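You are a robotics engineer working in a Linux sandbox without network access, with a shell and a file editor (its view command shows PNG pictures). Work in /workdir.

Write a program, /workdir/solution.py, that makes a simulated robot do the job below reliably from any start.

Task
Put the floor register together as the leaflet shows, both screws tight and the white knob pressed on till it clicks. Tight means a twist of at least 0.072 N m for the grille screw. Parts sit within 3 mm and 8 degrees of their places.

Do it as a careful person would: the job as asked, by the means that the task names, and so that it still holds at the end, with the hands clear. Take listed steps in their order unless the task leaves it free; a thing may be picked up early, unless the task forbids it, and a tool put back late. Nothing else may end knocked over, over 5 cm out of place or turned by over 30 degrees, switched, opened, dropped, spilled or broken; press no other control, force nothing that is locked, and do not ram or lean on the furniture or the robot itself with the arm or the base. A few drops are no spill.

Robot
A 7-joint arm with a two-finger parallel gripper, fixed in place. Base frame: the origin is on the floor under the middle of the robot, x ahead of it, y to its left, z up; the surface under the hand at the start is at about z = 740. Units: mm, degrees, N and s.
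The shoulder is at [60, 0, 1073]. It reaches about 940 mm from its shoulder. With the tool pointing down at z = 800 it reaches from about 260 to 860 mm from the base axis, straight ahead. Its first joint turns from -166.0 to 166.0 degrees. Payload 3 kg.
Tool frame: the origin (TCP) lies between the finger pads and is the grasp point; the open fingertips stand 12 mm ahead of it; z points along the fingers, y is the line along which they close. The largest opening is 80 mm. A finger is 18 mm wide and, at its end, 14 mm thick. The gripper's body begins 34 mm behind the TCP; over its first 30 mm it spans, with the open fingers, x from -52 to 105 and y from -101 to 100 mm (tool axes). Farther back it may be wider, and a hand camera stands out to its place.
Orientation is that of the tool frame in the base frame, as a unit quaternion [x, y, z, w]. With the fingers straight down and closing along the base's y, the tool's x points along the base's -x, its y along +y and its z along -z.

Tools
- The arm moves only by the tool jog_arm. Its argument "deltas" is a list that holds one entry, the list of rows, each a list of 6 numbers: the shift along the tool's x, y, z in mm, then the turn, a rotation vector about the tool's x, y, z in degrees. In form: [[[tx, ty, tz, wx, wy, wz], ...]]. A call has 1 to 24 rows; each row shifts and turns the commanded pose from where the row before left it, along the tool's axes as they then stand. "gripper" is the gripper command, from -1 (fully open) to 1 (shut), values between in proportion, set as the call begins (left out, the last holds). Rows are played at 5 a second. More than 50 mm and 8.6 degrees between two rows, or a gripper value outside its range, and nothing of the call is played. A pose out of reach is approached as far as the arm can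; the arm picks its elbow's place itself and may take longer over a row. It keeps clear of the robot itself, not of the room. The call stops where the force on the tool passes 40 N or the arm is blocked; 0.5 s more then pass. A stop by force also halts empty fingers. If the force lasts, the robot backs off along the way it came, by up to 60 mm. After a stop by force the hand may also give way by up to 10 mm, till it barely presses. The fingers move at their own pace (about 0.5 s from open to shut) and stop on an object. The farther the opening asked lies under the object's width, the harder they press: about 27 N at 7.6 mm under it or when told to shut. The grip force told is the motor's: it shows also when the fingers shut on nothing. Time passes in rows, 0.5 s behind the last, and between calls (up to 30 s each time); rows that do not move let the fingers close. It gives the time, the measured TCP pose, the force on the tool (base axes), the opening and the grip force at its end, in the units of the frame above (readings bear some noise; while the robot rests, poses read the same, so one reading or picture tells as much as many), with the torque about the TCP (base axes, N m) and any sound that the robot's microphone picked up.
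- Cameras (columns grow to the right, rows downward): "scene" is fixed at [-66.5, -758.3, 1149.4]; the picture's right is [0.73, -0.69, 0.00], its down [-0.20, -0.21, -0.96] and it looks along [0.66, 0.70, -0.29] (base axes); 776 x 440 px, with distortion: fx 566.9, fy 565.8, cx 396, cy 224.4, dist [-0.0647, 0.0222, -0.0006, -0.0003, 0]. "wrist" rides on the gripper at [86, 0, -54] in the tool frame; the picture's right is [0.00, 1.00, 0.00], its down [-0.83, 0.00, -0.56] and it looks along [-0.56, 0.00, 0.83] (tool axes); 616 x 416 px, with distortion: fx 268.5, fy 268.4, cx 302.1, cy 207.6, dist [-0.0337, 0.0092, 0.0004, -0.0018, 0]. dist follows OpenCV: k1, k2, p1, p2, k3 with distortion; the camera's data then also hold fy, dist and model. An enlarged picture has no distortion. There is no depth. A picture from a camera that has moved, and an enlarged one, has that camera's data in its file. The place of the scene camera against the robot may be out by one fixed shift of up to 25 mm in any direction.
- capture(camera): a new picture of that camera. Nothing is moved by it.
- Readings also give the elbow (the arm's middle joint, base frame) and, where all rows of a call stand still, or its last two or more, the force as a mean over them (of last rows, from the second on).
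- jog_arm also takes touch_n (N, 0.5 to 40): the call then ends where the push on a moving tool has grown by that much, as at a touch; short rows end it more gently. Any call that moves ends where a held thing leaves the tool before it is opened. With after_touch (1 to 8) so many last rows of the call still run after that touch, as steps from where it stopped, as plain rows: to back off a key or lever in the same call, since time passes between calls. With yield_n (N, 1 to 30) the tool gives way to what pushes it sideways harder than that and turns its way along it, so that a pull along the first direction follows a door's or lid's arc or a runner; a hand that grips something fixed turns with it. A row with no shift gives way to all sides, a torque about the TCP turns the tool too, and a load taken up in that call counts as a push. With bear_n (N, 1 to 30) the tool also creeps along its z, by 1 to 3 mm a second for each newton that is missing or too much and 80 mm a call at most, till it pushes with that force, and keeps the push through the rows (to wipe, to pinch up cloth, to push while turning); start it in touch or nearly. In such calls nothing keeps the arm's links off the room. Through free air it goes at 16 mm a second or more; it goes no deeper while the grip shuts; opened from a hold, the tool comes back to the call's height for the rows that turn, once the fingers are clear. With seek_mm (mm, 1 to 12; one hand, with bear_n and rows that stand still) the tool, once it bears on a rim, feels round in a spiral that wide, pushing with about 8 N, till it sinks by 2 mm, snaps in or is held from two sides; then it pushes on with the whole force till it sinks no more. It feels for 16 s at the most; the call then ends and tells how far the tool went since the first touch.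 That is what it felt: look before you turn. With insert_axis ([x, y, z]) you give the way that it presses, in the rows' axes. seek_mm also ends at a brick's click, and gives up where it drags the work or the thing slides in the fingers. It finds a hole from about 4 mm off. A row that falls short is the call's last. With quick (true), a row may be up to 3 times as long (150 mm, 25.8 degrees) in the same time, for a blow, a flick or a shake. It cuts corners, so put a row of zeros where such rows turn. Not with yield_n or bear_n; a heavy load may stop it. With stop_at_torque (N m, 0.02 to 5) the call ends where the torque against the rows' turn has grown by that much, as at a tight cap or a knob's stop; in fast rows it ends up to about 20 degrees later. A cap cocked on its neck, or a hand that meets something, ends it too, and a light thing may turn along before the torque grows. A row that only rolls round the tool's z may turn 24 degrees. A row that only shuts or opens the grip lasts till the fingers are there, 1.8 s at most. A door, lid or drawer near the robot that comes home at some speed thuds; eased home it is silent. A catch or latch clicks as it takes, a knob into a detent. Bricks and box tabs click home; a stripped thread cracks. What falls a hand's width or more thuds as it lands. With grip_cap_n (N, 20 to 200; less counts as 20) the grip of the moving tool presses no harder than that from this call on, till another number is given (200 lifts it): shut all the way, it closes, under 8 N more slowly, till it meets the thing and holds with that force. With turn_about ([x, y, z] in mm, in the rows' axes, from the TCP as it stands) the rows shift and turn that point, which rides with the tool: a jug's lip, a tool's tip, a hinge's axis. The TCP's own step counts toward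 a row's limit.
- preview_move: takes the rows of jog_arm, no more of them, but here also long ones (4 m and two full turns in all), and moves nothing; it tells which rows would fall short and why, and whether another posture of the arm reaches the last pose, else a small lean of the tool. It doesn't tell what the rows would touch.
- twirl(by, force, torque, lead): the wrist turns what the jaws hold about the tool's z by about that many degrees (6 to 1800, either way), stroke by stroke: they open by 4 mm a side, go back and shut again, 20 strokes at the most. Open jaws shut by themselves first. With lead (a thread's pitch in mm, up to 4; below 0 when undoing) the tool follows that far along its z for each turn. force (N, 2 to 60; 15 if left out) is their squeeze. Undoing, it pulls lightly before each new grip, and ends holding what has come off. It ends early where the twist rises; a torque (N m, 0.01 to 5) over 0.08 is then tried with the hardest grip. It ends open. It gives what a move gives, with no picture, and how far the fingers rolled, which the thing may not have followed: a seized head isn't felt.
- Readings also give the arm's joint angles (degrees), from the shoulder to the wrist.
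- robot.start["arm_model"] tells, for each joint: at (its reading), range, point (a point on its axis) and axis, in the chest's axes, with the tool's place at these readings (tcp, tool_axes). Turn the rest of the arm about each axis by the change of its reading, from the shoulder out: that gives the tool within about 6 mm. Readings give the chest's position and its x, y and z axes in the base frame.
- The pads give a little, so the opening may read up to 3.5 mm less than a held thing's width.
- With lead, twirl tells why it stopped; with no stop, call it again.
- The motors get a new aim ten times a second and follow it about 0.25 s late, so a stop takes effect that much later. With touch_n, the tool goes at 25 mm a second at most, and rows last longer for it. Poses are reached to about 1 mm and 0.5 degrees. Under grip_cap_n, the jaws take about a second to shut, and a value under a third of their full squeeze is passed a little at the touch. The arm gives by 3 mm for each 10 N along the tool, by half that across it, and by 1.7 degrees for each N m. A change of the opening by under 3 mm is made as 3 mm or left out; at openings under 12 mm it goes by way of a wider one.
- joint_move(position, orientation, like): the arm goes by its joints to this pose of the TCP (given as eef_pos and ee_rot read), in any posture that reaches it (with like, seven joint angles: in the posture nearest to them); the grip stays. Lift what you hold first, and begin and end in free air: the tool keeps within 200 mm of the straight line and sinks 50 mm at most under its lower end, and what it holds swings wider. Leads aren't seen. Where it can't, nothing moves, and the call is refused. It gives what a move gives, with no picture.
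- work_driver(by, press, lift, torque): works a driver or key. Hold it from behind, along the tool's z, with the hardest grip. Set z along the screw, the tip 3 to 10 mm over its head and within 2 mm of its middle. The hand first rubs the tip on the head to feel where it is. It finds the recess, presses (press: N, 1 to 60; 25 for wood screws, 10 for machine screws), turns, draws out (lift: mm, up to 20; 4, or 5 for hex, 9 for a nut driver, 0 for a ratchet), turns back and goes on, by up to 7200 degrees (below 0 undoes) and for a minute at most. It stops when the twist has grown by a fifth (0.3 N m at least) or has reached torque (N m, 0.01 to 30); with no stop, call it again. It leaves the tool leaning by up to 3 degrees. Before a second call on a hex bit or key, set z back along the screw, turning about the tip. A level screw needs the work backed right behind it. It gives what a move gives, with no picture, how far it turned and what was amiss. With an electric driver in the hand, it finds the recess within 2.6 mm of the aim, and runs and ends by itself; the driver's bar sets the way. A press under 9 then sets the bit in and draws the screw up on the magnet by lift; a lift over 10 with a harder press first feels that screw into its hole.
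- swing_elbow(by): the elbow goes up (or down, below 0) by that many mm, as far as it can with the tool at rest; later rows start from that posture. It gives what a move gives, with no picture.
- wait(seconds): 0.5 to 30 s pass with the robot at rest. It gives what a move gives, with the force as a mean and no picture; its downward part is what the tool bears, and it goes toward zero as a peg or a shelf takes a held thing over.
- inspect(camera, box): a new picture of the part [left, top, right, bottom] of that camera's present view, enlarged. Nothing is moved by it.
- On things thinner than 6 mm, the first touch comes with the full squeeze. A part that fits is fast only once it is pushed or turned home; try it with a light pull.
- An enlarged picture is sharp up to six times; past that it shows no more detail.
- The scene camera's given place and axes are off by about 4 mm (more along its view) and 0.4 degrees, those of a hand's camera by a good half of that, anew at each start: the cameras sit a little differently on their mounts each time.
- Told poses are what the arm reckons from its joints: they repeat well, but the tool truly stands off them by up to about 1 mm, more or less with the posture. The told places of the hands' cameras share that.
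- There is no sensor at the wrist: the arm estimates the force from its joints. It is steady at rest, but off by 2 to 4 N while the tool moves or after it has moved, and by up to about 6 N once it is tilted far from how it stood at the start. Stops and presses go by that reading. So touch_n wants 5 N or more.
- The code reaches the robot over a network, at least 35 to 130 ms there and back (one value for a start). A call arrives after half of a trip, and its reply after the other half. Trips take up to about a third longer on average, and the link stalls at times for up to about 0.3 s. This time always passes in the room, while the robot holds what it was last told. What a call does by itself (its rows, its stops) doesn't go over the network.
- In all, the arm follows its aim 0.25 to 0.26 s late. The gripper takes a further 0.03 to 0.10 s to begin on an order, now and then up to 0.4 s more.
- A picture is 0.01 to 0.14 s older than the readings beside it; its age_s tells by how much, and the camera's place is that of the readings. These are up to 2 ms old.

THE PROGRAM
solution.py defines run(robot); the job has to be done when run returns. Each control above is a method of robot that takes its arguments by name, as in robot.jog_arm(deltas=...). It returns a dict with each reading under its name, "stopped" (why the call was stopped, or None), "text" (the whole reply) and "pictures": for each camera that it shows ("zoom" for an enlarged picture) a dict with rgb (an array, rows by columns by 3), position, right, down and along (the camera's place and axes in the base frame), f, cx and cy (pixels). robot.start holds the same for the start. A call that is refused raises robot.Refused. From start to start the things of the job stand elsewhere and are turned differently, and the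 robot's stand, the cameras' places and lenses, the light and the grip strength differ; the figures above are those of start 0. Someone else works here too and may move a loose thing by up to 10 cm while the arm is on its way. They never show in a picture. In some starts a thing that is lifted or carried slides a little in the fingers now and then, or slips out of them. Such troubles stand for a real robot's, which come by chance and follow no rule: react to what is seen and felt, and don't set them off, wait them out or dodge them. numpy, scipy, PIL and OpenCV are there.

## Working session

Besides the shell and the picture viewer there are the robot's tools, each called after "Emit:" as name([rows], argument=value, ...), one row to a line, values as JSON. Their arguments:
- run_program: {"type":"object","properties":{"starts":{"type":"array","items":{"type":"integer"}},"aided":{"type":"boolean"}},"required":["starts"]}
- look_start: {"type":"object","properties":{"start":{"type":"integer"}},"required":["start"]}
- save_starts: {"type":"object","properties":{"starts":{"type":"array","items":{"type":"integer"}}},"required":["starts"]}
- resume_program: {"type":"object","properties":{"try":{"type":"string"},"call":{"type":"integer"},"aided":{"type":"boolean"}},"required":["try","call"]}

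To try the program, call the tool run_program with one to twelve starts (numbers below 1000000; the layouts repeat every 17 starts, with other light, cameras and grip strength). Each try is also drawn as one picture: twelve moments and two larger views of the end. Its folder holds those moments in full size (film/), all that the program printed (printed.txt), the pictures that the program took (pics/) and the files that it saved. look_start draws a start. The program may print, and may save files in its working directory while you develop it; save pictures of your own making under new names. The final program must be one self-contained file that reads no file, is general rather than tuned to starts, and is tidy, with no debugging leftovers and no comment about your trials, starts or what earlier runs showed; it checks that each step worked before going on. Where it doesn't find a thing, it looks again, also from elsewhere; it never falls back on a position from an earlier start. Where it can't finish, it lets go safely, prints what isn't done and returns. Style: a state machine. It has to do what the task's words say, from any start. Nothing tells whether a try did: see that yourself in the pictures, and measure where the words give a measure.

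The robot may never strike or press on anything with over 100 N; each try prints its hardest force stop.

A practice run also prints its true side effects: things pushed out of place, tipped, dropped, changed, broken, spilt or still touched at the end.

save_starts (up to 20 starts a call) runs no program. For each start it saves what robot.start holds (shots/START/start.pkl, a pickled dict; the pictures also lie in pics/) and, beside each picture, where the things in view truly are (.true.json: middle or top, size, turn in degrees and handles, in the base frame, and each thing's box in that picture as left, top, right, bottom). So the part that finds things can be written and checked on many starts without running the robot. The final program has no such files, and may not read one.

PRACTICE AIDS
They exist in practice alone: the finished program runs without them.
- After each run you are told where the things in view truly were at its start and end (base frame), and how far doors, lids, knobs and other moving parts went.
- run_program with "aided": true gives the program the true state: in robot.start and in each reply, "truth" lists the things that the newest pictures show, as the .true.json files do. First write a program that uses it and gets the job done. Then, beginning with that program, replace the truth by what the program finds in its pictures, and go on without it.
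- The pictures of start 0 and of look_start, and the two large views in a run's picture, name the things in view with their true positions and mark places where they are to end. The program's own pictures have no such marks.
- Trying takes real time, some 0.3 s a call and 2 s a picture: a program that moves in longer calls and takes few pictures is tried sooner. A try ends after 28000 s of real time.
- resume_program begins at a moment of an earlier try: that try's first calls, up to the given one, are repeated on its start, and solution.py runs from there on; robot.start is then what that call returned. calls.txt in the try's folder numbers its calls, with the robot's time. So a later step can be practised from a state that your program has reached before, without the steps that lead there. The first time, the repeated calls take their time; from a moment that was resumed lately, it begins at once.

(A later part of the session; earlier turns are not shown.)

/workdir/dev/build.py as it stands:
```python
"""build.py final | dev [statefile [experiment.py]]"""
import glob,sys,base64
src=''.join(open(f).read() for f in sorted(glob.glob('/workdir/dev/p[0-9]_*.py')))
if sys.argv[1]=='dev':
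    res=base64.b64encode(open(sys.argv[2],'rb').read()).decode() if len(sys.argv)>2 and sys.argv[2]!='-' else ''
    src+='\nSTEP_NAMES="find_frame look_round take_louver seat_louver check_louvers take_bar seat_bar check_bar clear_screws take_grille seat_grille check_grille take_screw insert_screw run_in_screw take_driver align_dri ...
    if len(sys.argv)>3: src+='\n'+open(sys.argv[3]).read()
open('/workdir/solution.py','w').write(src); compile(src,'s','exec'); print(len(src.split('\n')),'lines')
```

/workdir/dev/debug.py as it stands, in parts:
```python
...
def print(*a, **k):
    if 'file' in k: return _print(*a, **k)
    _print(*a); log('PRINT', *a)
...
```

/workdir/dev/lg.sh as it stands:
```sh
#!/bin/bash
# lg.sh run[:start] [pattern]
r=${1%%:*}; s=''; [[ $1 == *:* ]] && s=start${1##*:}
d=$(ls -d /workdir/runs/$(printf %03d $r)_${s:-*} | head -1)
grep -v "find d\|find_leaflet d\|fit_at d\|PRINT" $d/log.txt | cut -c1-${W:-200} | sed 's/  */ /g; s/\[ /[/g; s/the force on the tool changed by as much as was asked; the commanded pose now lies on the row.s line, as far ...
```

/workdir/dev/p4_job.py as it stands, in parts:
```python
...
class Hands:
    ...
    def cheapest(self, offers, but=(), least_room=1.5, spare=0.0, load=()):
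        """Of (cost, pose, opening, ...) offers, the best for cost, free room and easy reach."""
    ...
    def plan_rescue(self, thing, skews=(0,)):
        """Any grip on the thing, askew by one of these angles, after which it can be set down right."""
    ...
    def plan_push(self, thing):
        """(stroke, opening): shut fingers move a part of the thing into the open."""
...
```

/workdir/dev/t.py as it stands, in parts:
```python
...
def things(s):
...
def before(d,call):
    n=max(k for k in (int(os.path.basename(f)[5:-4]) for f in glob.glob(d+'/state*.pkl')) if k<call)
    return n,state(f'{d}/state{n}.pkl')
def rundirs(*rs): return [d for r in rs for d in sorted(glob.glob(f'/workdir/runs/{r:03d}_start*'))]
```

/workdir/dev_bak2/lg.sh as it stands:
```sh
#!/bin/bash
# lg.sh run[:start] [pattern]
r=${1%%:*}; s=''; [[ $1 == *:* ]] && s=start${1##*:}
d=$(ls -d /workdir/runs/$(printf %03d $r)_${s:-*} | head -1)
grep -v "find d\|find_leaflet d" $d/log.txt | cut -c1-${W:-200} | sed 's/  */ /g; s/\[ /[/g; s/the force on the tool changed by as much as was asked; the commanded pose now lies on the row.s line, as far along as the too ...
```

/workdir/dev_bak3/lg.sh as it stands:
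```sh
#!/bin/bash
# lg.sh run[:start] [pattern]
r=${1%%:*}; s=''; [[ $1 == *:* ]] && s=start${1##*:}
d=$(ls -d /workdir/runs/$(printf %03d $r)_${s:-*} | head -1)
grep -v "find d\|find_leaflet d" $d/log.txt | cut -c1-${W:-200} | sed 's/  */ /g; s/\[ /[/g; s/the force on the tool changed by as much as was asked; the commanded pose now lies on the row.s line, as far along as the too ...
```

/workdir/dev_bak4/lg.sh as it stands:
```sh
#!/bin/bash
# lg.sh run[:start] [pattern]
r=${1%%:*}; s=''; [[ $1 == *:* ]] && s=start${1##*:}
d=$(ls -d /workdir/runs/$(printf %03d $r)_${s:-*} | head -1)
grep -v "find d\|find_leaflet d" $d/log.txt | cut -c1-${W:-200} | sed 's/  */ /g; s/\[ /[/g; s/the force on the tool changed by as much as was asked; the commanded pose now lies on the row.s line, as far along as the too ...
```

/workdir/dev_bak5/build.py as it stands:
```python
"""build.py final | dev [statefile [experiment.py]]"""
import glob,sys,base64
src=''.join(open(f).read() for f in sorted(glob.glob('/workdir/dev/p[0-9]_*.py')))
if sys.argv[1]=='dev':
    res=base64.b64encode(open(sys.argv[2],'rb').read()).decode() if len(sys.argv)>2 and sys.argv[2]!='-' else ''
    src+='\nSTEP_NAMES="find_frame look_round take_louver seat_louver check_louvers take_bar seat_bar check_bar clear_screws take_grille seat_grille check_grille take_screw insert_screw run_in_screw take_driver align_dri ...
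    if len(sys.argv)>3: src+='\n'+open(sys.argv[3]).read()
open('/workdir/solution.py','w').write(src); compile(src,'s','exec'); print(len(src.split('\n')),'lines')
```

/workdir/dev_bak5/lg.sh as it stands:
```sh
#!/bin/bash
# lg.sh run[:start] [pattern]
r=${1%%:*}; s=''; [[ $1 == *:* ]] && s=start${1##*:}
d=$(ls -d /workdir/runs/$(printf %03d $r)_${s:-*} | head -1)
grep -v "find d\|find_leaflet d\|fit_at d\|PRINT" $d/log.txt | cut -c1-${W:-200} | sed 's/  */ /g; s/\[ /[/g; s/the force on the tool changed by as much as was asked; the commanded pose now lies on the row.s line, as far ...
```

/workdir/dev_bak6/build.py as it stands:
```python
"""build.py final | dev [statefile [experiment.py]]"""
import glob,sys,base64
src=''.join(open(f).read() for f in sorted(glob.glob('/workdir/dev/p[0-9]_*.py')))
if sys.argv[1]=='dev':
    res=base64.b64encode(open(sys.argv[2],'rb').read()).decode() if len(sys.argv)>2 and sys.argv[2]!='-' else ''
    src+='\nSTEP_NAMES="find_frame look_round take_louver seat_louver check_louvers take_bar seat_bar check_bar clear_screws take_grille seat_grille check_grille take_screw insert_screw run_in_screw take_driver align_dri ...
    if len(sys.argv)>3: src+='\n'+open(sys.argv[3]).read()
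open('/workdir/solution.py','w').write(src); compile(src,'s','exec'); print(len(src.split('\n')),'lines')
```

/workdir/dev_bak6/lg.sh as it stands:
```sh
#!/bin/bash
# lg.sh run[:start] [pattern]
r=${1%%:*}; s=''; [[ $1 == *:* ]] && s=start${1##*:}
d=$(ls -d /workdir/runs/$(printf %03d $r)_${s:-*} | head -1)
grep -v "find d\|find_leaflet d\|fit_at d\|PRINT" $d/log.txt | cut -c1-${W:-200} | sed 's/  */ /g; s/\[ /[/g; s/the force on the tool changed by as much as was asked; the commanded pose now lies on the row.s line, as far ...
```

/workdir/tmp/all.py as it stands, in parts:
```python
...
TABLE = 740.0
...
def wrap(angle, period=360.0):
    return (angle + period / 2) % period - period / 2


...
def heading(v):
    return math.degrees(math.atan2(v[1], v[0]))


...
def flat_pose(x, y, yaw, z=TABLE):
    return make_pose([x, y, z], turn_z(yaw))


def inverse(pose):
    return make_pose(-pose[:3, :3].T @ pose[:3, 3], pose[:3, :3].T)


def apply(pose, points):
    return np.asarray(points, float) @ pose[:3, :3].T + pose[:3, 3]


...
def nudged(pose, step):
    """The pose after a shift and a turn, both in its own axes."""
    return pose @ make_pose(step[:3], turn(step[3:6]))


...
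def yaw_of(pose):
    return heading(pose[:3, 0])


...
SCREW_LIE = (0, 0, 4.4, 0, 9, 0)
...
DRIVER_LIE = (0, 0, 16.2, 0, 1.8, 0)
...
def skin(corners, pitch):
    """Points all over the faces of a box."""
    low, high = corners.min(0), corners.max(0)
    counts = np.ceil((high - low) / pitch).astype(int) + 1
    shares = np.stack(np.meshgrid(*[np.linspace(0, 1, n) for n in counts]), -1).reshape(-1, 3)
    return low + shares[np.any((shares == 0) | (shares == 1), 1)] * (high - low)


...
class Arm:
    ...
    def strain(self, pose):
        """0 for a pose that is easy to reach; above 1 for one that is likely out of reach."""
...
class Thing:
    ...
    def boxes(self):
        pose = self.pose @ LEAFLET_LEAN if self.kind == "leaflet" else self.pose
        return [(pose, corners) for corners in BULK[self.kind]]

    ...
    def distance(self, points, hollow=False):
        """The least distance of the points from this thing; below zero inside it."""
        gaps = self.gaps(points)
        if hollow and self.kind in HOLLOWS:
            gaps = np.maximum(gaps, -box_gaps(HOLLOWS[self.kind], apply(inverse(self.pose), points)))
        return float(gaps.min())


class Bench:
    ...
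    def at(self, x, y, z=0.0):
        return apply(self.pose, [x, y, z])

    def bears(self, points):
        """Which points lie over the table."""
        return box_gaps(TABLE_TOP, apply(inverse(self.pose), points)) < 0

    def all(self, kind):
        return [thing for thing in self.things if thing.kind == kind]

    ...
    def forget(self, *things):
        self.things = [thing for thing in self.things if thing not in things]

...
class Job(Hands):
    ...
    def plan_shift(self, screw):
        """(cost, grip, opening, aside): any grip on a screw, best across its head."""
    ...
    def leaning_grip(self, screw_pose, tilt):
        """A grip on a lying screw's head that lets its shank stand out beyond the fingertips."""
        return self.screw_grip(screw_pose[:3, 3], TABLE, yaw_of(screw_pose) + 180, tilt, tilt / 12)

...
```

```bash
cd /workdir; sed -i 's/FRESH=dict(driver_home=None,loose_heads={},slot=None)/FRESH=dict(driver_home=None,loose_heads={},suspect=None)/; s/push_stray lay_stray/push_stray lay_stray clear_slot/' dev/build.py; cat > tmp/cov.py <<'E'
exec(open('/workdir/dev/t.py').read())
from multiprocessing import Pool
def one(d):
    rng=np.random.default_rng(1); out=[]
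    n,job=before(d,20); job.suspect=None
    for kind in ('louver','knob','tie bar','grille','driver','screw'):
        base=job.bench.all(kind)[0] if kind!='screw' else Thing('screw',nudged(job.bench.pose,SCREW_LIE))
        keep=list(job.bench.things); job.bench.forget(base,*(job.bench.all('stand') if kind=='tie bar' else []))
        k=0;tries=0
        while k<14 and tries<3000:
            tries+=1
            if kind in('louver','knob','screw'): p=job.bench.at(rng.uniform(-520,500),rng.uniform(-230,170)); yaw=rng.uniform(0,360)
            else: p=base.place+np.r_[rng.uniform(-100,100,2),0]; yaw=yaw_of(base.pose)+rng.uniform(-30,30)
            if not 300<np.hypot(*p[:2])<930: continue
            pose=flat_pose(*p[:2],yaw,TABLE+5*(kind=='tie bar'))
            if kind=='driver': pose=nudged(pose,DRIVER_LIE)
            if kind=='screw': pose=nudged(pose,SCREW_LIE)
            th=Thing(kind,pose); pts=np.concatenate([apply(a,skin(b,10)) for a,b in th.boxes()])
            if min(t.distance(pts) for t in job.bench.things)<12 or not job.bench.bears(pts).all(): continue
            if kind in('louver','knob','screw') and np.hypot(*p[:2])<800 and rng.random()<.75: continue
            k+=1
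            job.bench.things.append(th)
            if kind=='screw':
                own=job.cheapest([(0.1 * (35 + tilt), job.leaning_grip(th.pose, tilt), 18, tilt) for tilt in (-35, -28, -20)], [th], 3, spare=6)
                own=own if own and job.arm.strain(own[1])<=.85 else None
            else: own={"louver": job.plan_louver, "tie bar": job.plan_bar, "grille": job.plan_grille,"driver": job.plan_driver, "knob": job.plan_knob}[kind](th)
            r='own'
            if not own:
                if kind=='screw': r='rescue' if job.plan_shift(th) else None; job.bench.forget(th)
                else: job.bench.forget(th); r='rescue' if job.plan_rescue(th) else 'skew' if job.plan_rescue(th,(0,18,-18)) else None
                if not r:
                    try: job.plan_push(th); r='push'
                    except Trouble: r='NONE'
            job.bench.forget(th)
            out.append((kind,r,d[-3:],apply(inverse(job.bench.pose),p)[:2].round().tolist(),round(np.hypot(*p[:2])),round(wrap(yaw-heading(p)))))
        job.bench.things=keep
    return out
ds=rundirs(51)+rundirs(48)[5:10]
with Pool(6) as P: R=sum(P.map(one,ds),[])
for kind in ('louver','knob','tie bar','grille','driver','screw'): print(kind,collections.Counter(r[1] for r in R if r[0]==kind))
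for r in R:
    if r[1]=='NONE': print(r)
E
nproc; time python3 tmp/cov.py
```

```text
2
louver Counter({'own': 214, 'rescue': 21, 'skew': 3})
knob Counter({'own': 190, 'rescue': 43, 'NONE': 3, 'skew': 2})
tie bar Counter({'own': 234, 'rescue': 4})
grille Counter({'own': 238})
driver Counter({'own': 230, 'rescue': 8})
screw Counter({'rescue': 130, 'own': 102, 'NONE': 6})
('screw', 'NONE', '175', [-189.0, 163.0], 876, -6)
('knob', 'NONE', '177', [-499.0, 149.0], 913, -20)
('screw', 'NONE', '177', [-493.0, 142.0], 904, 20)
('screw', 'NONE', '177', [-491.0, 166.0], 923, -31)
('screw', 'NONE', '177', [-495.0, 117.0], 883, 50)
('knob', 'NONE', '179', [57.0, 130.0], 675, -22)
('screw', 'NONE', '179', [40.0, 136.0], 680, -84)
('knob', 'NONE', '168', [57.0, 130.0], 676, -27)
('screw', 'NONE', '169', [-432.0, 137.0], 929, 58)
real	1m56.061s
user	3m39.047s
sys	0m0.171s
```

```bash
cd /workdir; cat > dev/xb.py <<'E'
INJECT = {'tie bar': (0.8, 1, 480), 'grille': (0.5, 1, 280), 'screw': (0.4, 1, 380), 'driver': (0.5, 1, 900), 'knob': (0.7, 1, 520)}; WILD = 0
E
python3 dev/lint.py | grep -v "unused local\|undefined log"; python3 dev/build.py dev - dev/xb.py
```

```text
used once: []
unknown attrs: {'TONES'}
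long lines 7 of 2537
2692 lines
```

Emit:
run_program(starts=[185,186,187,188,189,190,191,192,193,194,195,196])

```text
start 185: the program ran to its end; ended at 808 s after 485 calls; force stops 2, the hardest at 60 N; side effects: none; picture: runs/052_start185/film.png
truly, at the start (base frame, mm): louver middle [343.0, 277.0, 750.0], turned -112.0 degrees; louver middle [397.0, 376.0, 750.0], turned -73.0 degrees; louver middle [421.0, 493.0, 750.0], turned -73.0 degrees; louver middle [360.0, 566.0, 750.0], turned -87.0 degrees; louver middle [654.0, 243.0, 750.0], turned -19.0 degrees; louver middle [495.0, 291.0, 750.0], turned -92.0 degrees; louver middle [594.0, 405.0, 750.0], turned -17.0 degrees; tie bar middle [582.0, -346.0, 772.0], turned -90.0 degrees; floor grille middle [369.0, 45.0, 745.0], turned -87.0 degrees; grille screw middle [485.0, -373.0, 743.0], turned -105.0 degrees; grille screw middle [645.0, -88.0, 743.0], turned 174.0 degrees; slide knob middle [749.0, -312.0, 749.0], turned -167.0 degrees
truly, at the end (base frame, mm): louver middle [343.0, 277.0, 750.0], turned -112.0 degrees; louver middle [397.0, 376.0, 750.0], turned -73.0 degrees; louver middle [421.0, 493.0, 750.0], turned -73.0 degrees; louver middle [360.0, 566.0, 750.0], turned -87.0 degrees; louver middle [665.0, 180.0, 750.0], turned 180.0 degrees; louver middle [495.0, 291.0, 750.0], turned -92.0 degrees; louver middle [597.0, 433.0, 750.0], turned -45.0 degrees; tie bar middle [582.0, -346.0, 772.0], turned -90.0 degrees; floor grille middle [369.0, 45.0, 745.0], turned -87.0 degrees; grille screw middle [485.0, -373.0, 743.0], turned -105.0 degrees; grille screw middle [645.0, -88.0, 743.0], turned 174.0 degrees; slide knob middle [749.0, -312.0, 749.0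], turned -167.0 degrees; register frame middle [545.0, 50.0, 768.0], turned -90.0 degrees
seat_louver: the arm stopped: stopped in row 3: the force on the tool passed its limit at 60 N (the readings are from after the stop); the commanded pose is now the measured one
seat_louver: the arm stopped: stopped in row 2: the force on the tool passed its limit at 48 N (the readings are from after the stop); the commanded pose is now the measured one
take_stray: the fingers missed the louver
find_stray: the louver is nowhere in sight
take_louver: the louver is not where it was
take_stray: the arm did not reach its pose
take_stray: the arm did not reach its pose
take_stray: the arm did not reach its pose
take_stray: the arm did not reach its pose
take_stray: the arm did not reach its pose
Not done: 7 louvers, the tie bar, the grille, the knob, 2 screws to put in, the louver to find or put in its place
calls 485 pics 128 sim 808s real 836s cpu 88s

start 186: the program ran to its end; ended at 970 s after 519 calls; force stops 0; side effects: none; picture: runs/052_start186/film.png
truly, at the start (base frame, mm): louver middle [353.0, 407.0, 750.0], turned -84.0 degrees; louver middle [342.0, 487.0, 750.0], turned -87.0 degrees; louver middle [330.0, 578.0, 750.0], turned 87.0 degrees; louver middle [385.0, 648.0, 750.0], turned -93.0 degrees; louver middle [556.0, 460.0, 750.0], turned -93.0 degrees; louver middle [613.0, 636.0, 750.0], turned 173.0 degrees; louver middle [459.0, 716.0, 750.0], turned -94.0 degrees; tie bar middle [584.0, -152.0, 772.0], turned -91.0 degrees; floor grille middle [363.0, 188.0, 745.0], turned -91.0 degrees; grille screw middle [436.0, 19.0, 743.0], turned -15.0 degrees; grille screw middle [343.0, 127.0, 754.0], turned 96.0 degrees; slide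 knob middle [438.0, -196.0, 749.0], turned -5.0 degrees; register frame middle [545.0, 200.0, 768.0], turned -90.0 degrees
truly, at the end (base frame, mm): louver middle [545.0, 241.0, 762.0], turned -90.0 degrees; louver middle [545.0, 325.0, 762.0], turned -90.0 degrees; louver middle [546.0, 73.0, 762.0], turned -90.0 degrees; louver middle [546.0, 283.0, 762.0], turned -90.0 degrees; louver middle [545.0, 199.0, 762.0], turned -90.0 degrees; louver middle [546.0, 115.0, 762.0], turned -90.0 degrees; louver middle [546.0, 157.0, 762.0], turned -90.0 degrees; tie bar middle [545.0, 200.0, 786.0], turned -90.0 degrees; floor grille middle [363.0, 188.0, 745.0], turned -91.0 degrees; grille screw middle [436.0, 19.0, 743.0], turned -15.0 degrees; grille screw middle [343.0, 127.0, 754.0], turned 96.0 degrees; slide knob middle [438.0, -196.0, 749.0], turned -5.0 degrees; register frame middle [545.0, 199.0, 768.0], turned -90.0 degrees; leaflet middle [781.0, 102.0, 873.0], turned -89.0 degrees; screw block middle [490.0, -90.0, 749.0], turned -90.0 degrees; slotted block middle [583.0, -152.0, 749.0], turned -92.0 degrees
take_louver: no louver lies handy
seat_bar: the arm stopped: the held thing left the tool (injected)
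take_stray: the fingers missed the tie bar
take_stray: the fingers missed the tie bar
take_stray: the fingers missed the tie bar
take_stray: the fingers missed the tie bar
take_stray: the fingers missed the tie bar
take_stray: the fingers missed the tie bar
take_stray: the fingers missed the tie bar
take_stray: the fingers missed the tie bar
take_stray: the fingers missed the tie bar
Not done: the tie bar, the grille, the knob, 2 screws to put in, the tie bar to find or put in its place
calls 519 pics 97 sim 970s real 972s cpu 85s

start 187: the program ran to its end; ended at 2226 s after 1051 calls; force stops 0; side effects: none; picture: runs/052_start187/film.png
truly, at the start (base frame, mm): louver middle [441.0, 244.0, 750.0], turned -100.0 degrees; louver middle [470.0, 352.0, 750.0], turned -12.0 degrees; louver middle [382.0, 431.0, 750.0], turned 5.0 degrees; louver middle [496.0, 496.0, 750.0], turned -97.0 degrees; louver middle [652.0, 516.0, 750.0], turned -4.0 degrees; louver middle [687.0, 314.0, 750.0], turned 178.0 degrees; louver middle [592.0, 370.0, 750.0], turned 55.0 degrees; tie bar middle [724.0, -330.0, 772.0], turned -78.0 degrees; floor grille middle [430.0, 14.0, 745.0], turned -82.0 degrees; grille screw middle [697.0, -75.0, 744.0], turned -172.0 degrees; grille screw middle [485.0, -121.0, 754.0], turned 120.0 degrees; slide knob middle [588.0, -339.0, 749.0], turned 116.0 degrees; cross screwdriver middle [403.0, -293.0, 755.0], turned -83.0 degrees; register frame middle [595.0, 50.0, 768.0], turned -90.0 degrees; screw block middle [540.0, -240.0, 749.0], turned -90.0 degrees
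truly, at the end (base frame, mm): louver middle [595.0, 8.0, 762.0], turned -90.0 degrees; louver middle [596.0, 176.0, 762.0], turned -90.0 degrees; louver middle [595.0, 50.0, 762.0], turned -90.0 degrees; louver middle [596.0, 134.0, 762.0], turned -90.0 degrees; louver middle [594.0, -34.0, 762.0], turned -90.0 degrees; louver middle [595.0, 92.0, 762.0], turned -90.0 degrees; louver middle [594.0, -76.0, 762.0], turned -90.0 degrees; tie bar middle [595.0, 50.0, 786.0], turned 89.0 degrees; floor grille middle [595.0, 49.0, 795.0], turned -90.0 degrees; grille screw middle [594.0, -113.0, 795.0], turned 86.0 degrees; grille screw middle [595.0, 213.0, 795.0], turned -92.0 degrees; slide knob middle [595.0, 50.0, 812.0], turned 13.0 degrees; register frame middle [595.0, 50.0, 768.0], turned -90.0 degrees; leaflet middle [867.0, 34.0, 873.0], turned -89.0 degrees; screw block middle [540.0, -240.0, 749.0], turned -90.0 degrees; cross screwdriver middle [404.0, -293.0, 755.0], turned -84.0 degrees
take_louver: the fingers missed the louver
seat_bar: the arm stopped: the held thing left the tool (injected)
clear_screws: the arm stopped: stopped in row 2: the held thing left the tool; the commanded pose is now the measured one
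clear_screws: the arm stopped: the held thing left the tool (injected)
clear_screws: the fingers missed the screw
seat_grille: the arm stopped: the held thing left the tool (injected)
insert_screw: the arm stopped: stopped in row 6: the held thing left the tool; the commanded pose is now the measured one
set_knob_on: the arm stopped: the held thing left the tool (injected)
calls 1051 pics 198 sim 2226s real 2967s cpu 115s

start 188: the program ran to its end; ended at 1585 s after 706 calls; force stops 2, the hardest at 40 N; side effects: none; picture: runs/052_start188/film.png
truly, at the start (base frame, mm): louver middle [400.0, 294.0, 750.0], turned -92.0 degrees; louver middle [406.0, 361.0, 750.0], turned -91.0 degrees; louver middle [402.0, 431.0, 750.0], turned -89.0 degrees; louver middle [390.0, 535.0, 750.0], turned -15.0 degrees; louver middle [563.0, 535.0, 750.0], turned -54.0 degrees; louver middle [639.0, 315.0, 750.0], turned -173.0 degrees; louver middle [524.0, 323.0, 750.0], turned 179.0 degrees; tie bar middle [565.0, -329.0, 772.0], turned -91.0 degrees; floor grille middle [354.0, 72.0, 745.0], turned -88.0 degrees; grille screw middle [464.0, -22.0, 743.0], turned -169.0 degrees; grille screw middle [616.0, -395.0, 743.0], turned -72.0 degrees; slide knob middle [724.0, -288.0, 749.0], turned 21.0 degrees; register frame middle [545.0, 50.0, 768.0], turned -90.0 degrees
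truly, at the end (base frame, mm): louver middle [544.0, 8.0, 762.0], turned -90.0 degrees; louver middle [545.0, 176.0, 762.0], turned -90.0 degrees; louver middle [545.0, 92.0, 762.0], turned -90.0 degrees; louver middle [545.0, 50.0, 762.0], turned -90.0 degrees; louver middle [544.0, -34.0, 762.0], turned -90.0 degrees; louver middle [545.0, 134.0, 762.0], turned -90.0 degrees; louver middle [544.0, -76.0, 762.0], turned -90.0 degrees; tie bar middle [545.0, 50.0, 786.0], turned -90.0 degrees; floor grille middle [545.0, 49.0, 795.0], turned 90.0 degrees; grille screw middle [544.0, -113.0, 795.0], turned 60.0 degrees; grille screw middle [546.0, 213.0, 795.0], turned 148.0 degrees; slide knob middle [545.0, 50.0, 812.0], turned -143.0 degrees; register frame middle [545.0, 50.0, 768.0], turned -90.0 degrees; leaflet middle [795.0, 43.0, 873.0], turned -91.0 degrees; screw block middle [490.0, -240.0, 749.0], turned -90.0 degrees; cross screwdriver middle [331.0, -292.0, 755.0], turned -86.0 degrees
clear_screws: the fingers missed the screw
seat_grille: the arm stopped: the held thing left the tool (injected)
take_screw: the arm stopped: the held thing left the tool (injected)
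set_knob_on: the arm stopped: the held thing left the tool (injected)
calls 706 pics 118 sim 1585s real 2544s cpu 75s

start 189: the program ran to its end; ended at 1961 s after 829 calls; force stops 1, the hardest at 40 N; side effects: none; picture: runs/052_start189/film.png
truly, at the start (base frame, mm): louver middle [400.0, 371.0, 750.0], turned -86.0 degrees; louver middle [385.0, 452.0, 750.0], turned 114.0 degrees; louver middle [459.0, 553.0, 750.0], turned -114.0 degrees; louver middle [331.0, 647.0, 750.0], turned 40.0 degrees; louver middle [656.0, 413.0, 750.0], turned 1.0 degrees; louver middle [559.0, 446.0, 750.0], turned -11.0 degrees; louver middle [683.0, 534.0, 750.0], turned 97.0 degrees; tie bar middle [571.0, -212.0, 772.0], turned -94.0 degrees; floor grille middle [372.0, 134.0, 745.0], turned -85.0 degrees; grille screw middle [682.0, -288.0, 743.0], turned -21.0 degrees; grille screw middle [647.0, -189.0, 743.0], turned 84.0 degrees; slide knob middle [419.0, -240.0, 749.0], turned -44.0 degrees; register frame middle [545.0, 150.0, 768.0], turned -90.0 degrees; leaflet middle [762.0, 49.0, 873.0], turned -87.0 degrees
truly, at the end (base frame, mm): louver middle [545.0, 108.0, 762.0], turned -90.0 degrees; louver middle [544.0, 23.0, 762.0], turned -90.0 degrees; louver middle [545.0, 233.0, 762.0], turned -90.0 degrees; louver middle [544.0, 150.0, 762.0], turned -90.0 degrees; louver middle [545.0, 192.0, 762.0], turned -90.0 degrees; louver middle [545.0, 275.0, 762.0], turned -90.0 degrees; louver middle [544.0, 65.0, 762.0], turned -90.0 degrees; tie bar middle [544.0, 150.0, 786.0], turned -90.0 degrees; floor grille middle [544.0, 150.0, 795.0], turned -90.0 degrees; grille screw middle [545.0, 313.0, 795.0], turned -54.0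 degrees; grille screw middle [544.0, -13.0, 795.0], turned 84.0 degrees; slide knob middle [544.0, 150.0, 812.0], turned 60.0 degrees; register frame middle [545.0, 150.0, 768.0], turned -90.0 degrees; leaflet middle [762.0, 49.0, 873.0], turned -87.0 degrees; screw block middle [490.0, -140.0, 749.0], turned -90.0 degrees
take_louver: the arm stopped: stopped in row 5: the held thing left the tool; the commanded pose is now the measured one
take_louver: the arm stopped: stopped in row 4: the held thing left the tool; the commanded pose is now the measured one
seat_bar: the arm stopped: the held thing left the tool (injected)
seat_grille: the arm stopped: stopped in row 8: the held thing left the tool; the commanded pose is now the measured one
take_screw: the arm stopped: the held thing left the tool (injected)
calls 829 pics 135 sim 1961s real 3173s cpu 90s

start 190: the program ran to its end; ended at 879 s after 472 calls; force stops 0; side effects: none; picture: runs/052_start190/film.png
truly, at the start (base frame, mm): louver middle [501.0, -57.0, 750.0], turned -151.0 degrees; louver middle [605.0, -7.0, 750.0], turned -23.0 degrees; louver middle [736.0, 44.0, 750.0], turned 94.0 degrees; louver middle [575.0, 136.0, 750.0], turned 147.0 degrees; louver middle [601.0, -160.0, 750.0], turned 20.0 degrees; louver middle [712.0, -230.0, 750.0], turned -43.0 degrees; louver middle [678.0, -93.0, 750.0], turned 66.0 degrees; tie bar middle [286.0, -717.0, 772.0], turned -126.0 degrees; floor grille middle [271.0, -256.0, 745.0], turned -128.0 degrees; grille screw middle [272.0, -188.0, 750.0], turned 33.0 degrees; grille screw middle [398.0, -536.0, 743.0], turned 24.0 degrees; slide knob middle [247.0, -470.0, 749.0], turned -142.0 degrees; register frame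 middle [421.0, -350.0, 768.0], turned -135.0 degrees
truly, at the end (base frame, mm): louver middle [450.0, -320.0, 762.0], turned -135.0 degrees; louver middle [481.0, -290.0, 762.0], turned -135.0 degrees; louver middle [333.0, -439.0, 762.0], turned -135.0 degrees; louver middle [422.0, -350.0, 762.0], turned -135.0 degrees; louver middle [391.0, -379.0, 762.0], turned -135.0 degrees; louver middle [510.0, -260.0, 762.0], turned -135.0 degrees; louver middle [362.0, -409.0, 762.0], turned -135.0 degrees; tie bar middle [285.0, -612.0, 742.0], turned -61.0 degrees; floor grille middle [271.0, -256.0, 745.0], turned -128.0 degrees; grille screw middle [272.0, -188.0, 750.0], turned 33.0 degrees; grille screw middle [398.0, -536.0, 743.0], turned 24.0 degrees; slide knob middle [213.0, -491.0, 749.0], turned -124.0 degrees; screw block middle [168.0, -523.0, 749.0], turned -137.0 degrees; slotted block middle [237.0, -755.0, 749.0], turned -120.0 degrees; cross screwdriver middle [28.0, -508.0, 755.0], turned -115.0 degrees; register frame middle [421.0, -350.0, 768.0], turned -135.0 degrees
seat_bar: the arm stopped: the held thing left the tool (injected)
take_stray: something is in the way of the tie bar
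take_stray: something is in the way of the tie bar
take_stray: something is in the way of the tie bar
take_stray: something is in the way of the tie bar
lay_stray: the arm stopped: stopped in row 3: the held thing left the tool; the commanded pose is now the measured one
take_stray: something is in the way of the tie bar
take_stray: something is in the way of the tie bar
take_stray: something is in the way of the tie bar
lay_stray: the arm stopped: stopped in row 3: the held thing left the tool; the commanded pose is now the measured one
Not done: the tie bar, the grille, the knob, 2 screws to put in, the tie bar to find or put in its place
calls 472 pics 89 sim 879s real 914s cpu 84s

start 191: the program ran to its end; ended at 2273 s after 988 calls; force stops 0; side effects: none; picture: runs/052_start191/film.png
truly, at the start (base frame, mm): louver middle [452.0, 280.0, 750.0], turned -73.0 degrees; louver middle [816.0, 320.0, 750.0], turned -112.0 degrees; louver middle [704.0, 212.0, 750.0], turned 8.0 degrees; louver middle [588.0, 479.0, 750.0], turned 61.0 degrees; louver middle [390.0, 404.0, 750.0], turned -105.0 degrees; louver middle [601.0, 319.0, 750.0], turned -34.0 degrees; louver middle [387.0, 514.0, 750.0], turned -180.0 degrees; tie bar middle [669.0, -301.0, 772.0], turned -96.0 degrees; floor grille middle [416.0, 12.0, 745.0], turned -96.0 degrees; grille screw middle [582.0, -162.0, 743.0], turned 92.0 degrees; slide knob middle [598.0, -258.0, 749.0], turned 163.0 degrees; register frame middle [595.0, 50.0, 768.0], turned -90.0 degrees
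truly, at the end (base frame, mm): louver middle [595.0, 134.0, 762.0], turned -90.0 degrees; louver middle [595.0, -34.0, 762.0], turned -90.0 degrees; louver middle [595.0, 8.0, 762.0], turned -90.0 degrees; louver middle [595.0, -76.0, 762.0], turned -90.0 degrees; louver middle [595.0, 92.0, 762.0], turned -90.0 degrees; louver middle [595.0, 176.0, 762.0], turned -90.0 degrees; louver middle [595.0, 50.0, 762.0], turned -90.0 degrees; tie bar middle [595.0, 50.0, 786.0], turned -90.0 degrees; floor grille middle [595.0, 50.0, 795.0], turned -90.0 degrees; grille screw middle [595.0, 213.0, 795.0], turned -27.0 degrees; grille screw middle [595.0, -113.0, 795.0], turned -118.0 degrees; slide knob middle [357.0, 110.0, 749.0], turned -124.0 degrees; register frame middle [595.0, 50.0, 768.0], turned -90.0 degrees; screw block middle [540.0, -240.0, 749.0], turned -90.0 degrees; leaflet middle [849.0, -17.0, 873.0], turned -90.0 degrees; cross screwdriver middle [380.0, -303.0, 748.0], turned -100.0 degrees
seat_grille: the arm stopped: the held thing left the tool (injected)
insert_screw: the arm stopped: the held thing left the tool (injected)
tighten_screw: the arm stopped: the held thing left the tool (injected)
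take_stray: something is in the way of the driver
set_knob_on: the arm stopped: the held thing left the tool (injected)
take_stray: the fingers missed the knob
take_stray: the fingers missed the knob
take_stray: the fingers missed the knob
take_stray: the fingers missed the knob
take_stray: something is in the way of the knob
take_stray: the fingers missed the knob
take_stray: the fingers missed the knob
take_stray: the fingers missed the knob
take_stray: the arm did not reach its pose
Not done: the knob, the knob to find or put in its place
calls 988 pics 174 sim 2273s real 3088s cpu 172s

start 192: the program ran to its end; ended at 1873 s after 1072 calls; force stops 0; side effects: none; picture: runs/052_start192/film.png
truly, at the start (base frame, mm): louver middle [454.0, 423.0, 750.0], turned 151.0 degrees; louver middle [585.0, 427.0, 750.0], turned -74.0 degrees; louver middle [432.0, 528.0, 750.0], turned -81.0 degrees; louver middle [453.0, 648.0, 750.0], turned -165.0 degrees; louver middle [792.0, 437.0, 750.0], turned 50.0 degrees; louver middle [566.0, 612.0, 750.0], turned -70.0 degrees; louver middle [613.0, 510.0, 750.0], turned -90.0 degrees; tie bar middle [681.0, -187.0, 772.0], turned -93.0 degrees; floor grille middle [456.0, 146.0, 745.0], turned -90.0 degrees; grille screw middle [614.0, -219.0, 743.0], turned -80.0 degrees; grille screw middle [501.0, 75.0, 755.0], turned 3.0 degrees; slide knob middle [624.0, -327.0, 749.0], turned -42.0 degrees; register frame middle [645.0, 150.0, 768.0], turned -90.0 degrees; leaflet middle [881.0, 106.0, 873.0], turned -85.0 degrees; screw block middle [590.0, -140.0, 749.0], turned -90.0 degrees
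truly, at the end (base frame, mm): louver middle [645.0, 233.0, 762.0], turned -90.0 degrees; louver middle [646.0, 107.0, 762.0], turned -90.0 degrees; louver middle [646.0, 276.0, 762.0], turned -90.0 degrees; louver middle [645.0, 149.0, 762.0], turned -90.0 degrees; louver middle [645.0, 23.0, 762.0], turned -90.0 degrees; louver middle [529.0, -121.0, 750.0], turned -177.0 degrees; louver middle [645.0, 191.0, 762.0], turned -90.0 degrees; tie bar middle [681.0, -187.0, 772.0], turned -93.0 degrees; floor grille middle [456.0, 146.0, 745.0], turned -90.0 degrees; grille screw middle [614.0, -219.0, 743.0], turned -80.0 degrees; grille screw middle [501.0, 75.0, 755.0], turned 3.0 degrees; slide knob middle [624.0, -327.0, 749.0], turned -42.0 degrees; screw block middle [590.0, -140.0, 749.0], turned -90.0 degrees; cross screwdriver middle [440.0, -225.0, 755.0], turned -89.0 degrees; slotted block middle [681.0, -187.0, 749.0], turned -93.0 degrees; register frame middle [645.0, 150.0, 768.0], turned -90.0 degrees
take_louver: no louver lies handy
take_louver: the louver is not where it was
seat_louver: the louver is not seen in its notches
find_stray: the louver is nowhere in sight
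take_louver: no louver in sight
find_stray: the louver is nowhere in sight
take_louver: no louver in sight
find_stray: the louver is nowhere in sight
take_louver: no louver in sight
find_stray: the louver is nowhere in sight
take_louver: no louver in sight
seat_louver: the arm stopped: stopped in row 4: the held thing left the tool; the commanded pose is now the measured one
Not done: 1 louvers, the tie bar, the grille, the knob, 2 screws to put in, the louver to find or put in its place
calls 1072 pics 295 sim 1873s real 1706s cpu 155s

start 193: the program ran to its end; ended at 992 s after 526 calls; force stops 0; side effects: none; picture: runs/052_start193/film.png
truly, at the start (base frame, mm): louver middle [449.0, 350.0, 750.0], turned -100.0 degrees; louver middle [357.0, 564.0, 750.0], turned -111.0 degrees; louver middle [330.0, 402.0, 750.0], turned -40.0 degrees; louver middle [487.0, 564.0, 750.0], turned -134.0 degrees; louver middle [573.0, 296.0, 750.0], turned 36.0 degrees; louver middle [695.0, 281.0, 750.0], turned 7.0 degrees; louver middle [689.0, 482.0, 750.0], turned 70.0 degrees; tie bar middle [571.0, -301.0, 772.0], turned -92.0 degrees; floor grille middle [379.0, 60.0, 745.0], turned -84.0 degrees; grille screw middle [691.0, -310.0, 743.0], turned -70.0 degrees; slide knob middle [631.0, -438.0, 749.0], turned 149.0 degrees; register frame middle [545.0, 50.0, 768.0], turned -90.0 degrees
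truly, at the end (base frame, mm): louver middle [546.0, 50.0, 762.0], turned -90.0 degrees; louver middle [546.0, 135.0, 762.0], turned -90.0 degrees; louver middle [545.0, 92.0, 762.0], turned -90.0 degrees; louver middle [546.0, -75.0, 762.0], turned -90.0 degrees; louver middle [546.0, 8.0, 762.0], turned -90.0 degrees; louver middle [546.0, -33.0, 762.0], turned -90.0 degrees; tie bar middle [628.0, 382.0, 742.0], turned 90.0 degrees; floor grille middle [379.0, 60.0, 745.0], turned -84.0 degrees; slide knob middle [631.0, -438.0, 749.0], turned 149.0 degrees; register frame middle [545.0, 50.0, 768.0], turned -90.0 degrees; leaflet middle [813.0, -23.0, 873.0], turned -90.0 degrees
seat_louver: the arm stopped: stopped in row 4: the held thing left the tool; the commanded pose is now the measured one
seat_bar: the arm stopped: the held thing left the tool (injected)
take_stray: the fingers missed the tie bar
take_stray: the fingers missed the tie bar
take_stray: the fingers missed the tie bar
take_stray: the fingers missed the tie bar
take_stray: the fingers missed the tie bar
take_stray: the fingers missed the tie bar
Not done: the tie bar, the grille, the knob, 2 screws to put in, the tie bar to find or put in its place
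calls 526 pics 92 sim 992s real 1008s cpu 86s

start 194: the program ran to its end; ended at 921 s after 564 calls; force stops 0; side effects: none; picture: runs/052_start194/film.png
truly, at the start (base frame, mm): louver middle [291.0, 545.0, 750.0], turned 159.0 degrees; louver middle [161.0, 532.0, 750.0], turned -41.0 degrees; louver middle [128.0, 431.0, 750.0], turned 47.0 degrees; louver middle [92.0, 662.0, 750.0], turned 69.0 degrees; louver middle [429.0, 620.0, 750.0], turned -129.0 degrees; louver middle [340.0, 780.0, 750.0], turned 145.0 degrees; louver middle [183.0, 777.0, 750.0], turned 2.0 degrees; tie bar middle [758.0, 226.0, 772.0], turned -44.0 degrees; floor grille middle [401.0, 282.0, 745.0], turned -49.0 degrees; grille screw middle [744.0, 69.0, 743.0], turned -136.0 degrees; slide knob middle [818.0, 266.0, 749.0], turned -124.0 degrees; register frame middle [491.0, 421.0, 768.0], turned -45.0 degrees
truly, at the end (base frame, mm): louver middle [432.0, 481.0, 762.0], turned -45.0 degrees; louver middle [403.0, 511.0, 762.0], turned -45.0 degrees; louver middle [581.0, 332.0, 762.0], turned -45.0 degrees; louver middle [551.0, 362.0, 762.0], turned -45.0 degrees; louver middle [462.0, 451.0, 762.0], turned -45.0 degrees; louver middle [521.0, 392.0, 762.0], turned -45.0 degrees; louver middle [492.0, 422.0, 762.0], turned -45.0 degrees; tie bar middle [492.0, 422.0, 786.0], turned 135.0 degrees; floor grille middle [401.0, 282.0, 745.0], turned -49.0 degrees; grille screw middle [563.0, 481.0, 743.0], turned -134.0 degrees; grille screw middle [744.0, 69.0, 743.0], turned -136.0 degrees; slide knob middle [818.0, 266.0, 749.0], turned -124.0 degrees; register frame middle [491.0, 421.0, 768.0], turned -45.0 degrees; leaflet middle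 [680.0, 603.0, 873.0], turned -42.0 degrees; screw block middle [658.0, 177.0, 749.0], turned -45.0 degrees; slotted block middle [755.0, 222.0, 749.0], turned -44.0 degrees
seat_bar: the tie bar does not go down onto the pins
seat_bar: the tie bar does not go down onto the pins
take_stray: the fingers missed the tie bar
clear_screws: something is in the way of the screw
clear_screws: something is in the way of the screw
clear_screws: something is in the way of the screw
clear_screws: something is in the way of the screw
clear_screws: something is in the way of the screw
clear_screws: something is in the way of the screw
clear_screws: something is in the way of the screw
clear_screws: something is in the way of the screw
clear_screws: something is in the way of the screw
Not done: the grille, the knob, 2 screws to put in
calls 564 pics 102 sim 921s real 1163s cpu 43s

start 195: the program ran to its end; ended at 2375 s after 1068 calls; force stops 0; side effects: none; picture: runs/052_start195/film.png
truly, at the start (base frame, mm): louver middle [548.0, 292.0, 750.0], turned 54.0 degrees; louver middle [385.0, 370.0, 750.0], turned -33.0 degrees; louver middle [378.0, 496.0, 750.0], turned 133.0 degrees; louver middle [485.0, 469.0, 750.0], turned -9.0 degrees; louver middle [711.0, 315.0, 750.0], turned 154.0 degrees; louver middle [678.0, 449.0, 750.0], turned 168.0 degrees; louver middle [652.0, 140.0, 750.0], turned 7.0 degrees; tie bar middle [582.0, -366.0, 772.0], turned -106.0 degrees; floor grille middle [374.0, 5.0, 745.0], turned -92.0 degrees; grille screw middle [668.0, -65.0, 743.0], turned -93.0 degrees; grille screw middle [395.0, -217.0, 743.0], turned -64.0 degrees; slide knob middle [649.0, -174.0, 749.0], turned 54.0 degrees; register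 frame middle [545.0, 0.0, 768.0], turned -90.0 degrees
truly, at the end (base frame, mm): louver middle [545.0, -84.0, 762.0], turned -90.0 degrees; louver middle [546.0, 126.0, 762.0], turned -90.0 degrees; louver middle [545.0, -42.0, 762.0], turned -90.0 degrees; louver middle [546.0, 84.0, 762.0], turned -90.0 degrees; louver middle [545.0, -126.0, 762.0], turned -90.0 degrees; louver middle [546.0, 42.0, 762.0], turned -90.0 degrees; louver middle [546.0, 0.0, 762.0], turned -90.0 degrees; tie bar middle [546.0, 0.0, 786.0], turned 90.0 degrees; floor grille middle [545.0, -1.0, 795.0], turned 90.0 degrees; grille screw middle [544.0, -163.0, 795.0], turned -161.0 degrees; grille screw middle [546.0, 163.0, 795.0], turned -110.0 degrees; slide knob middle [457.0, -122.0, 750.0], turned 63.0 degrees; register frame middle [545.0, 0.0, 768.0], turned -90.0 degrees; leaflet middle [809.0, -5.0, 873.0], turned -90.0 degrees; screw block middle [490.0, -291.0, 749.0], turned -90.0 degrees; slotted block middle [582.0, -367.0, 749.0], turned -106.0 degrees
seat_bar: the arm stopped: the held thing left the tool (injected)
seat_grille: the arm stopped: the held thing left the tool (injected)
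insert_screw: the arm stopped: the held thing left the tool (injected)
take_knob: the knob does not stand handy
lay_stray: the arm stopped: the held thing left the tool (injected)
take_stray: the fingers missed the knob
take_stray: the fingers missed the knob
take_stray: the fingers missed the knob
take_stray: the fingers missed the knob
take_stray: the fingers missed the knob
take_stray: the fingers missed the knob
take_stray: the fingers missed the knob
take_stray: the fingers missed the knob
Not done: the knob, the knob to find or put in its place
calls 1068 pics 202 sim 2375s real 3216s cpu 150s

start 196: the program ran to its end; ended at 1697 s after 747 calls; force stops 0; side effects: none; picture: runs/052_start196/film.png
truly, at the start (base frame, mm): louver middle [420.0, 240.0, 750.0], turned -101.0 degrees; louver middle [410.0, 363.0, 750.0], turned -96.0 degrees; louver middle [314.0, 390.0, 750.0], turned 173.0 degrees; louver middle [411.0, 488.0, 750.0], turned 93.0 degrees; louver middle [562.0, 222.0, 750.0], turned -83.0 degrees; louver middle [541.0, 345.0, 750.0], turned -90.0 degrees; louver middle [592.0, 438.0, 750.0], turned 161.0 degrees; tie bar middle [676.0, -345.0, 772.0], turned -76.0 degrees; floor grille middle [380.0, 2.0, 745.0], turned -91.0 degrees; grille screw middle [398.0, -88.0, 751.0], turned -51.0 degrees; grille screw middle [340.0, -207.0, 743.0], turned -175.0 degrees; slide knob middle [564.0, -452.0, 749.0], turned -12.0 degrees
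truly, at the end (base frame, mm): louver middle [545.0, 84.0, 762.0], turned -90.0 degrees; louver middle [545.0, 42.0, 762.0], turned -90.0 degrees; louver middle [545.0, 0.0, 762.0], turned -90.0 degrees; louver middle [545.0, -84.0, 762.0], turned -90.0 degrees; louver middle [545.0, -42.0, 762.0], turned -90.0 degrees; louver middle [545.0, 126.0, 762.0], turned -90.0 degrees; louver middle [544.0, -126.0, 762.0], turned -90.0 degrees; tie bar middle [545.0, 0.0, 786.0], turned -90.0 degrees; floor grille middle [545.0, -1.0, 795.0], turned 90.0 degrees; grille screw middle [544.0, -164.0, 795.0], turned -56.0 degrees; grille screw middle [545.0, 162.0, 795.0], turned -92.0 degrees; slide knob middle [545.0, 0.0, 812.0], turned -27.0 degrees; register frame middle [545.0, -1.0, 768.0], turned -90.0 degrees; leaflet middle [810.0, 83.0, 873.0], turned -91.0 degrees; screw block middle [490.0, -290.0, 749.0], turned -90.0 degrees; cross screwdriver middle [353.0, -339.0, 753.0], turned -87.0 degrees
seat_bar: the arm stopped: the held thing left the tool (injected)
seat_grille: the arm stopped: the held thing left the tool (injected)
align_driver: the arm stopped: the held thing left the tool (injected)
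set_knob_on: the arm stopped: the held thing left the tool (injected)
calls 747 pics 124 sim 1697s real 2499s cpu 81s
```

```bash
cd /workdir; W=190 dev/lg.sh 52:185 | awk 'NR>6' | head -48 | cut -c1-190
```

```text
[19 30s] fit#6 ? calibrate d [-1.71 1.44 4.13 0. 0. 0.16] score 0.38 n 106 at [-1.71 1.44 4.13] 0.2
[22 33s] fit#7 FRAME_RIM measure_frame d [0.72 -1.81 5.63 0. 0. -0.11] score 0.96 n 442 at [543.62 45.2 745.63] -90.3
[22 33s] STEP look_round
[31 47s] fit#8 LEAFLET find_leaflet[0.48, 0.48, 0.47] d [5.94 3.92 0. 0. 0. 3.46] score 0.48 n 341 at [713.01 6.17 740. ] -89.8
[31 47s] SURVEY [('leaflet', 38, 170, 0), ('grille', 4, -178, 3), ('tie bar', 397, 39, 1), ('driver', 263, -232, 17), ('louver', -356, 48, 73), ('louver', -195, 111, 71), ('louver', -444, -1
[31 47s] STEP take_louver
[34 62s] fit#34 LOUVER refit d [-4.71 -0.76 0. 0. 0. -0.22] score 0.60 n 325 at [650.53 240.81 740. ] -19.7
[36 66s] feel [-0. -0. -62.] False h 19.6 aim [-0.48 0.7 -1.51] F [0.2, 0.1, 1.3]
[38 68s] settle 2 miss [0.37 -0.21 -0.24 -0. -0.01 0.08] aim [-0.19 0.61 -1.66] j [49. 52. -32. 95. 42. 53. 16.]
[39 70s] grip 0 -> 11.5 30.6
[40 72s] STEP seat_louver
[44 78s] fit#35 ? check_hold[0.85, 0.84, 0.42, 0.39] d [-3.95 -0.09 7.77 0.61 -0. -0.04] score 0.85 n 308 at [541.95 -78.05 809.76] -90.1
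[44 78s] held louver [2.48 -0.09 10.52] x [-56.43 -0.04 -9.96] y [0.07 57.3 -0.61]
[44 78s] fit#36 FRAME_RIM refit_frame d [0. -2.7 2. 0. -1.01 -0.25] score 0.73 n 62 at [540.92 45.22 742. ] -90.6
[47 82s] jog_arm {} -> stopped in row 3: the force on the tool passed its limit at 60 N (the readings are from after the stop); the commanded pose is now the measured one [541.7 -84.9 8
[47 82s] TROUBLE seat_louver the arm stopped: stopped in row 3: the force on the tool passed its limit at 60 N (the readings are from after the stop); the commanded pose is now the measured 
[49 85s] STEP seat_louver
[53 89s] fit#37 ? check_hold[0.88, 0.88, 0.88, 0.33] d [-2.05 -0.37 3.27 0.43 0. -0.07] score 0.88 n 294 at [542.15 -79.3 806.32] -90.1
[53 89s] held louver [5.07 -0.49 7.66] x [-56.43 -0.11 -9.96] y [0.07 57.29 -1.04]
[53 89s] fit#38 FRAME_RIM refit_frame d [-0. -0.68 0.21 -0. -0.13 -0.05] score 0.52 n 67 at [542.94 45.21 740.21] -90.4
[55 92s] jog_arm {} -> stopped in row 2: the force on the tool passed its limit at 48 N (the readings are from after the stop); the commanded pose is now the measured one [544.5 -86.3 8
[55 92s] TROUBLE seat_louver the arm stopped: stopped in row 2: the force on the tool passed its limit at 48 N (the readings are from after the stop); the commanded pose is now the measured 
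[59 101s] jog_arm {'touch_n': 8} -> stopped in row 6: touch 
[59 101s] feel [-0. -0. -17.] True h 16.9 aim [0. 0. 0.] F [-0.5, -1.1, 1.0]
[60 102s] grip 23.6 -> 23.6 0.4
[62 105s] STEP find_stray
[80 134s] fit#39 LOUVER fit_long[0.46, 0.2, 0.07, 0.07, 0.07] d [11.97 0.48 -2.48 0.79 -44.23 1.01] score 0.47 n 687 at [660.44 235.24 742.64] -20.4
[80 134s] SEARCH louver [-197.1 105.59 10.24] -> (array([-190.65, 115.82, 2.64]), 'x', array([0.33, 0.9 , -0.27]), 'z', array([0.08, 0.26, 0.96])) []
[80 134s] STEP take_stray
[83 142s] feel [-0. -0. -36.] False h 36.3 aim [-0.08 -0.26 -0.81] F [-1.0, -0.2, 1.7]
[86 145s] settle 3 miss [-0.29 0.05 0.29 0.03 -0.24 -0.2 ] aim [-0.82 0.02 0.06] j [53. 50. -35. 100. 39. 43. 18.]
[87 148s] feel [-0. -0. -14.] False h 23.4 aim [-0.25 -0.19 0.06] F [-2.0, -0.1, 0.7]
[88 149s] grip 0 -> 11.4 31.0
[89 152s] STEP lay_stray
[92 164s] feel [-0. -0. -17.] False h 29.7 aim [-0.21 0.14 0.43] F [-1.3, -0.9, 1.3]
[93 165s] jog_arm {'touch_n': 6} -> stopped in row 4: touch 
[93 165s] feel [-0. -0. -16.] True h 29.5 aim [0. 0. 0.] F [-1.7, -1.4, 1.3]
[94 166s] grip 23.4 -> 23.4 0.1
[96 169s] STEP find_stray
[115 200s] fit#40 LOUVER fit_long[0.54, 0.54, 0.41, 0.25, 0.25] d [-4.19 1.42 -8.48 -1.05 -0.99 0.66] score 0.54 n 716 at [648.02 259.47 746.32] 179.5
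[115 200s] SEARCH louver [-220.67 99.9 8.33] -> (array([-214.81, 103.27, 6.32]), 'x', array([-0. , -1. , 0.02]), 'z', array([-0.02, 0.02, 1. ])) []
[115 200s] STEP take_stray
[118 209s] feel [-0. -0. -36.] False h 36.3 aim [-0.57 -1.37 0.02] F [-1.4, -0.4, 0.5]
[120 211s] settle 2 miss [-0.17 0.23 0.09 0. 0.23 -0.18] aim [-0.64 -1.14 0.31] j [48. 46. -26. 103. 29. 38. 7.]
[121 214s] feel [-0. -0. -14.] False h 22.4 aim [-0.33 -0.35 0.29] F [-0.9, -0.7, 1.1]
[122 215s] grip 0 -> 0.0 21.8
[123 216s] grip 28.4 -> 28.0 0.0
[123 216s] TROUBLE take_stray the fingers missed the louver
```

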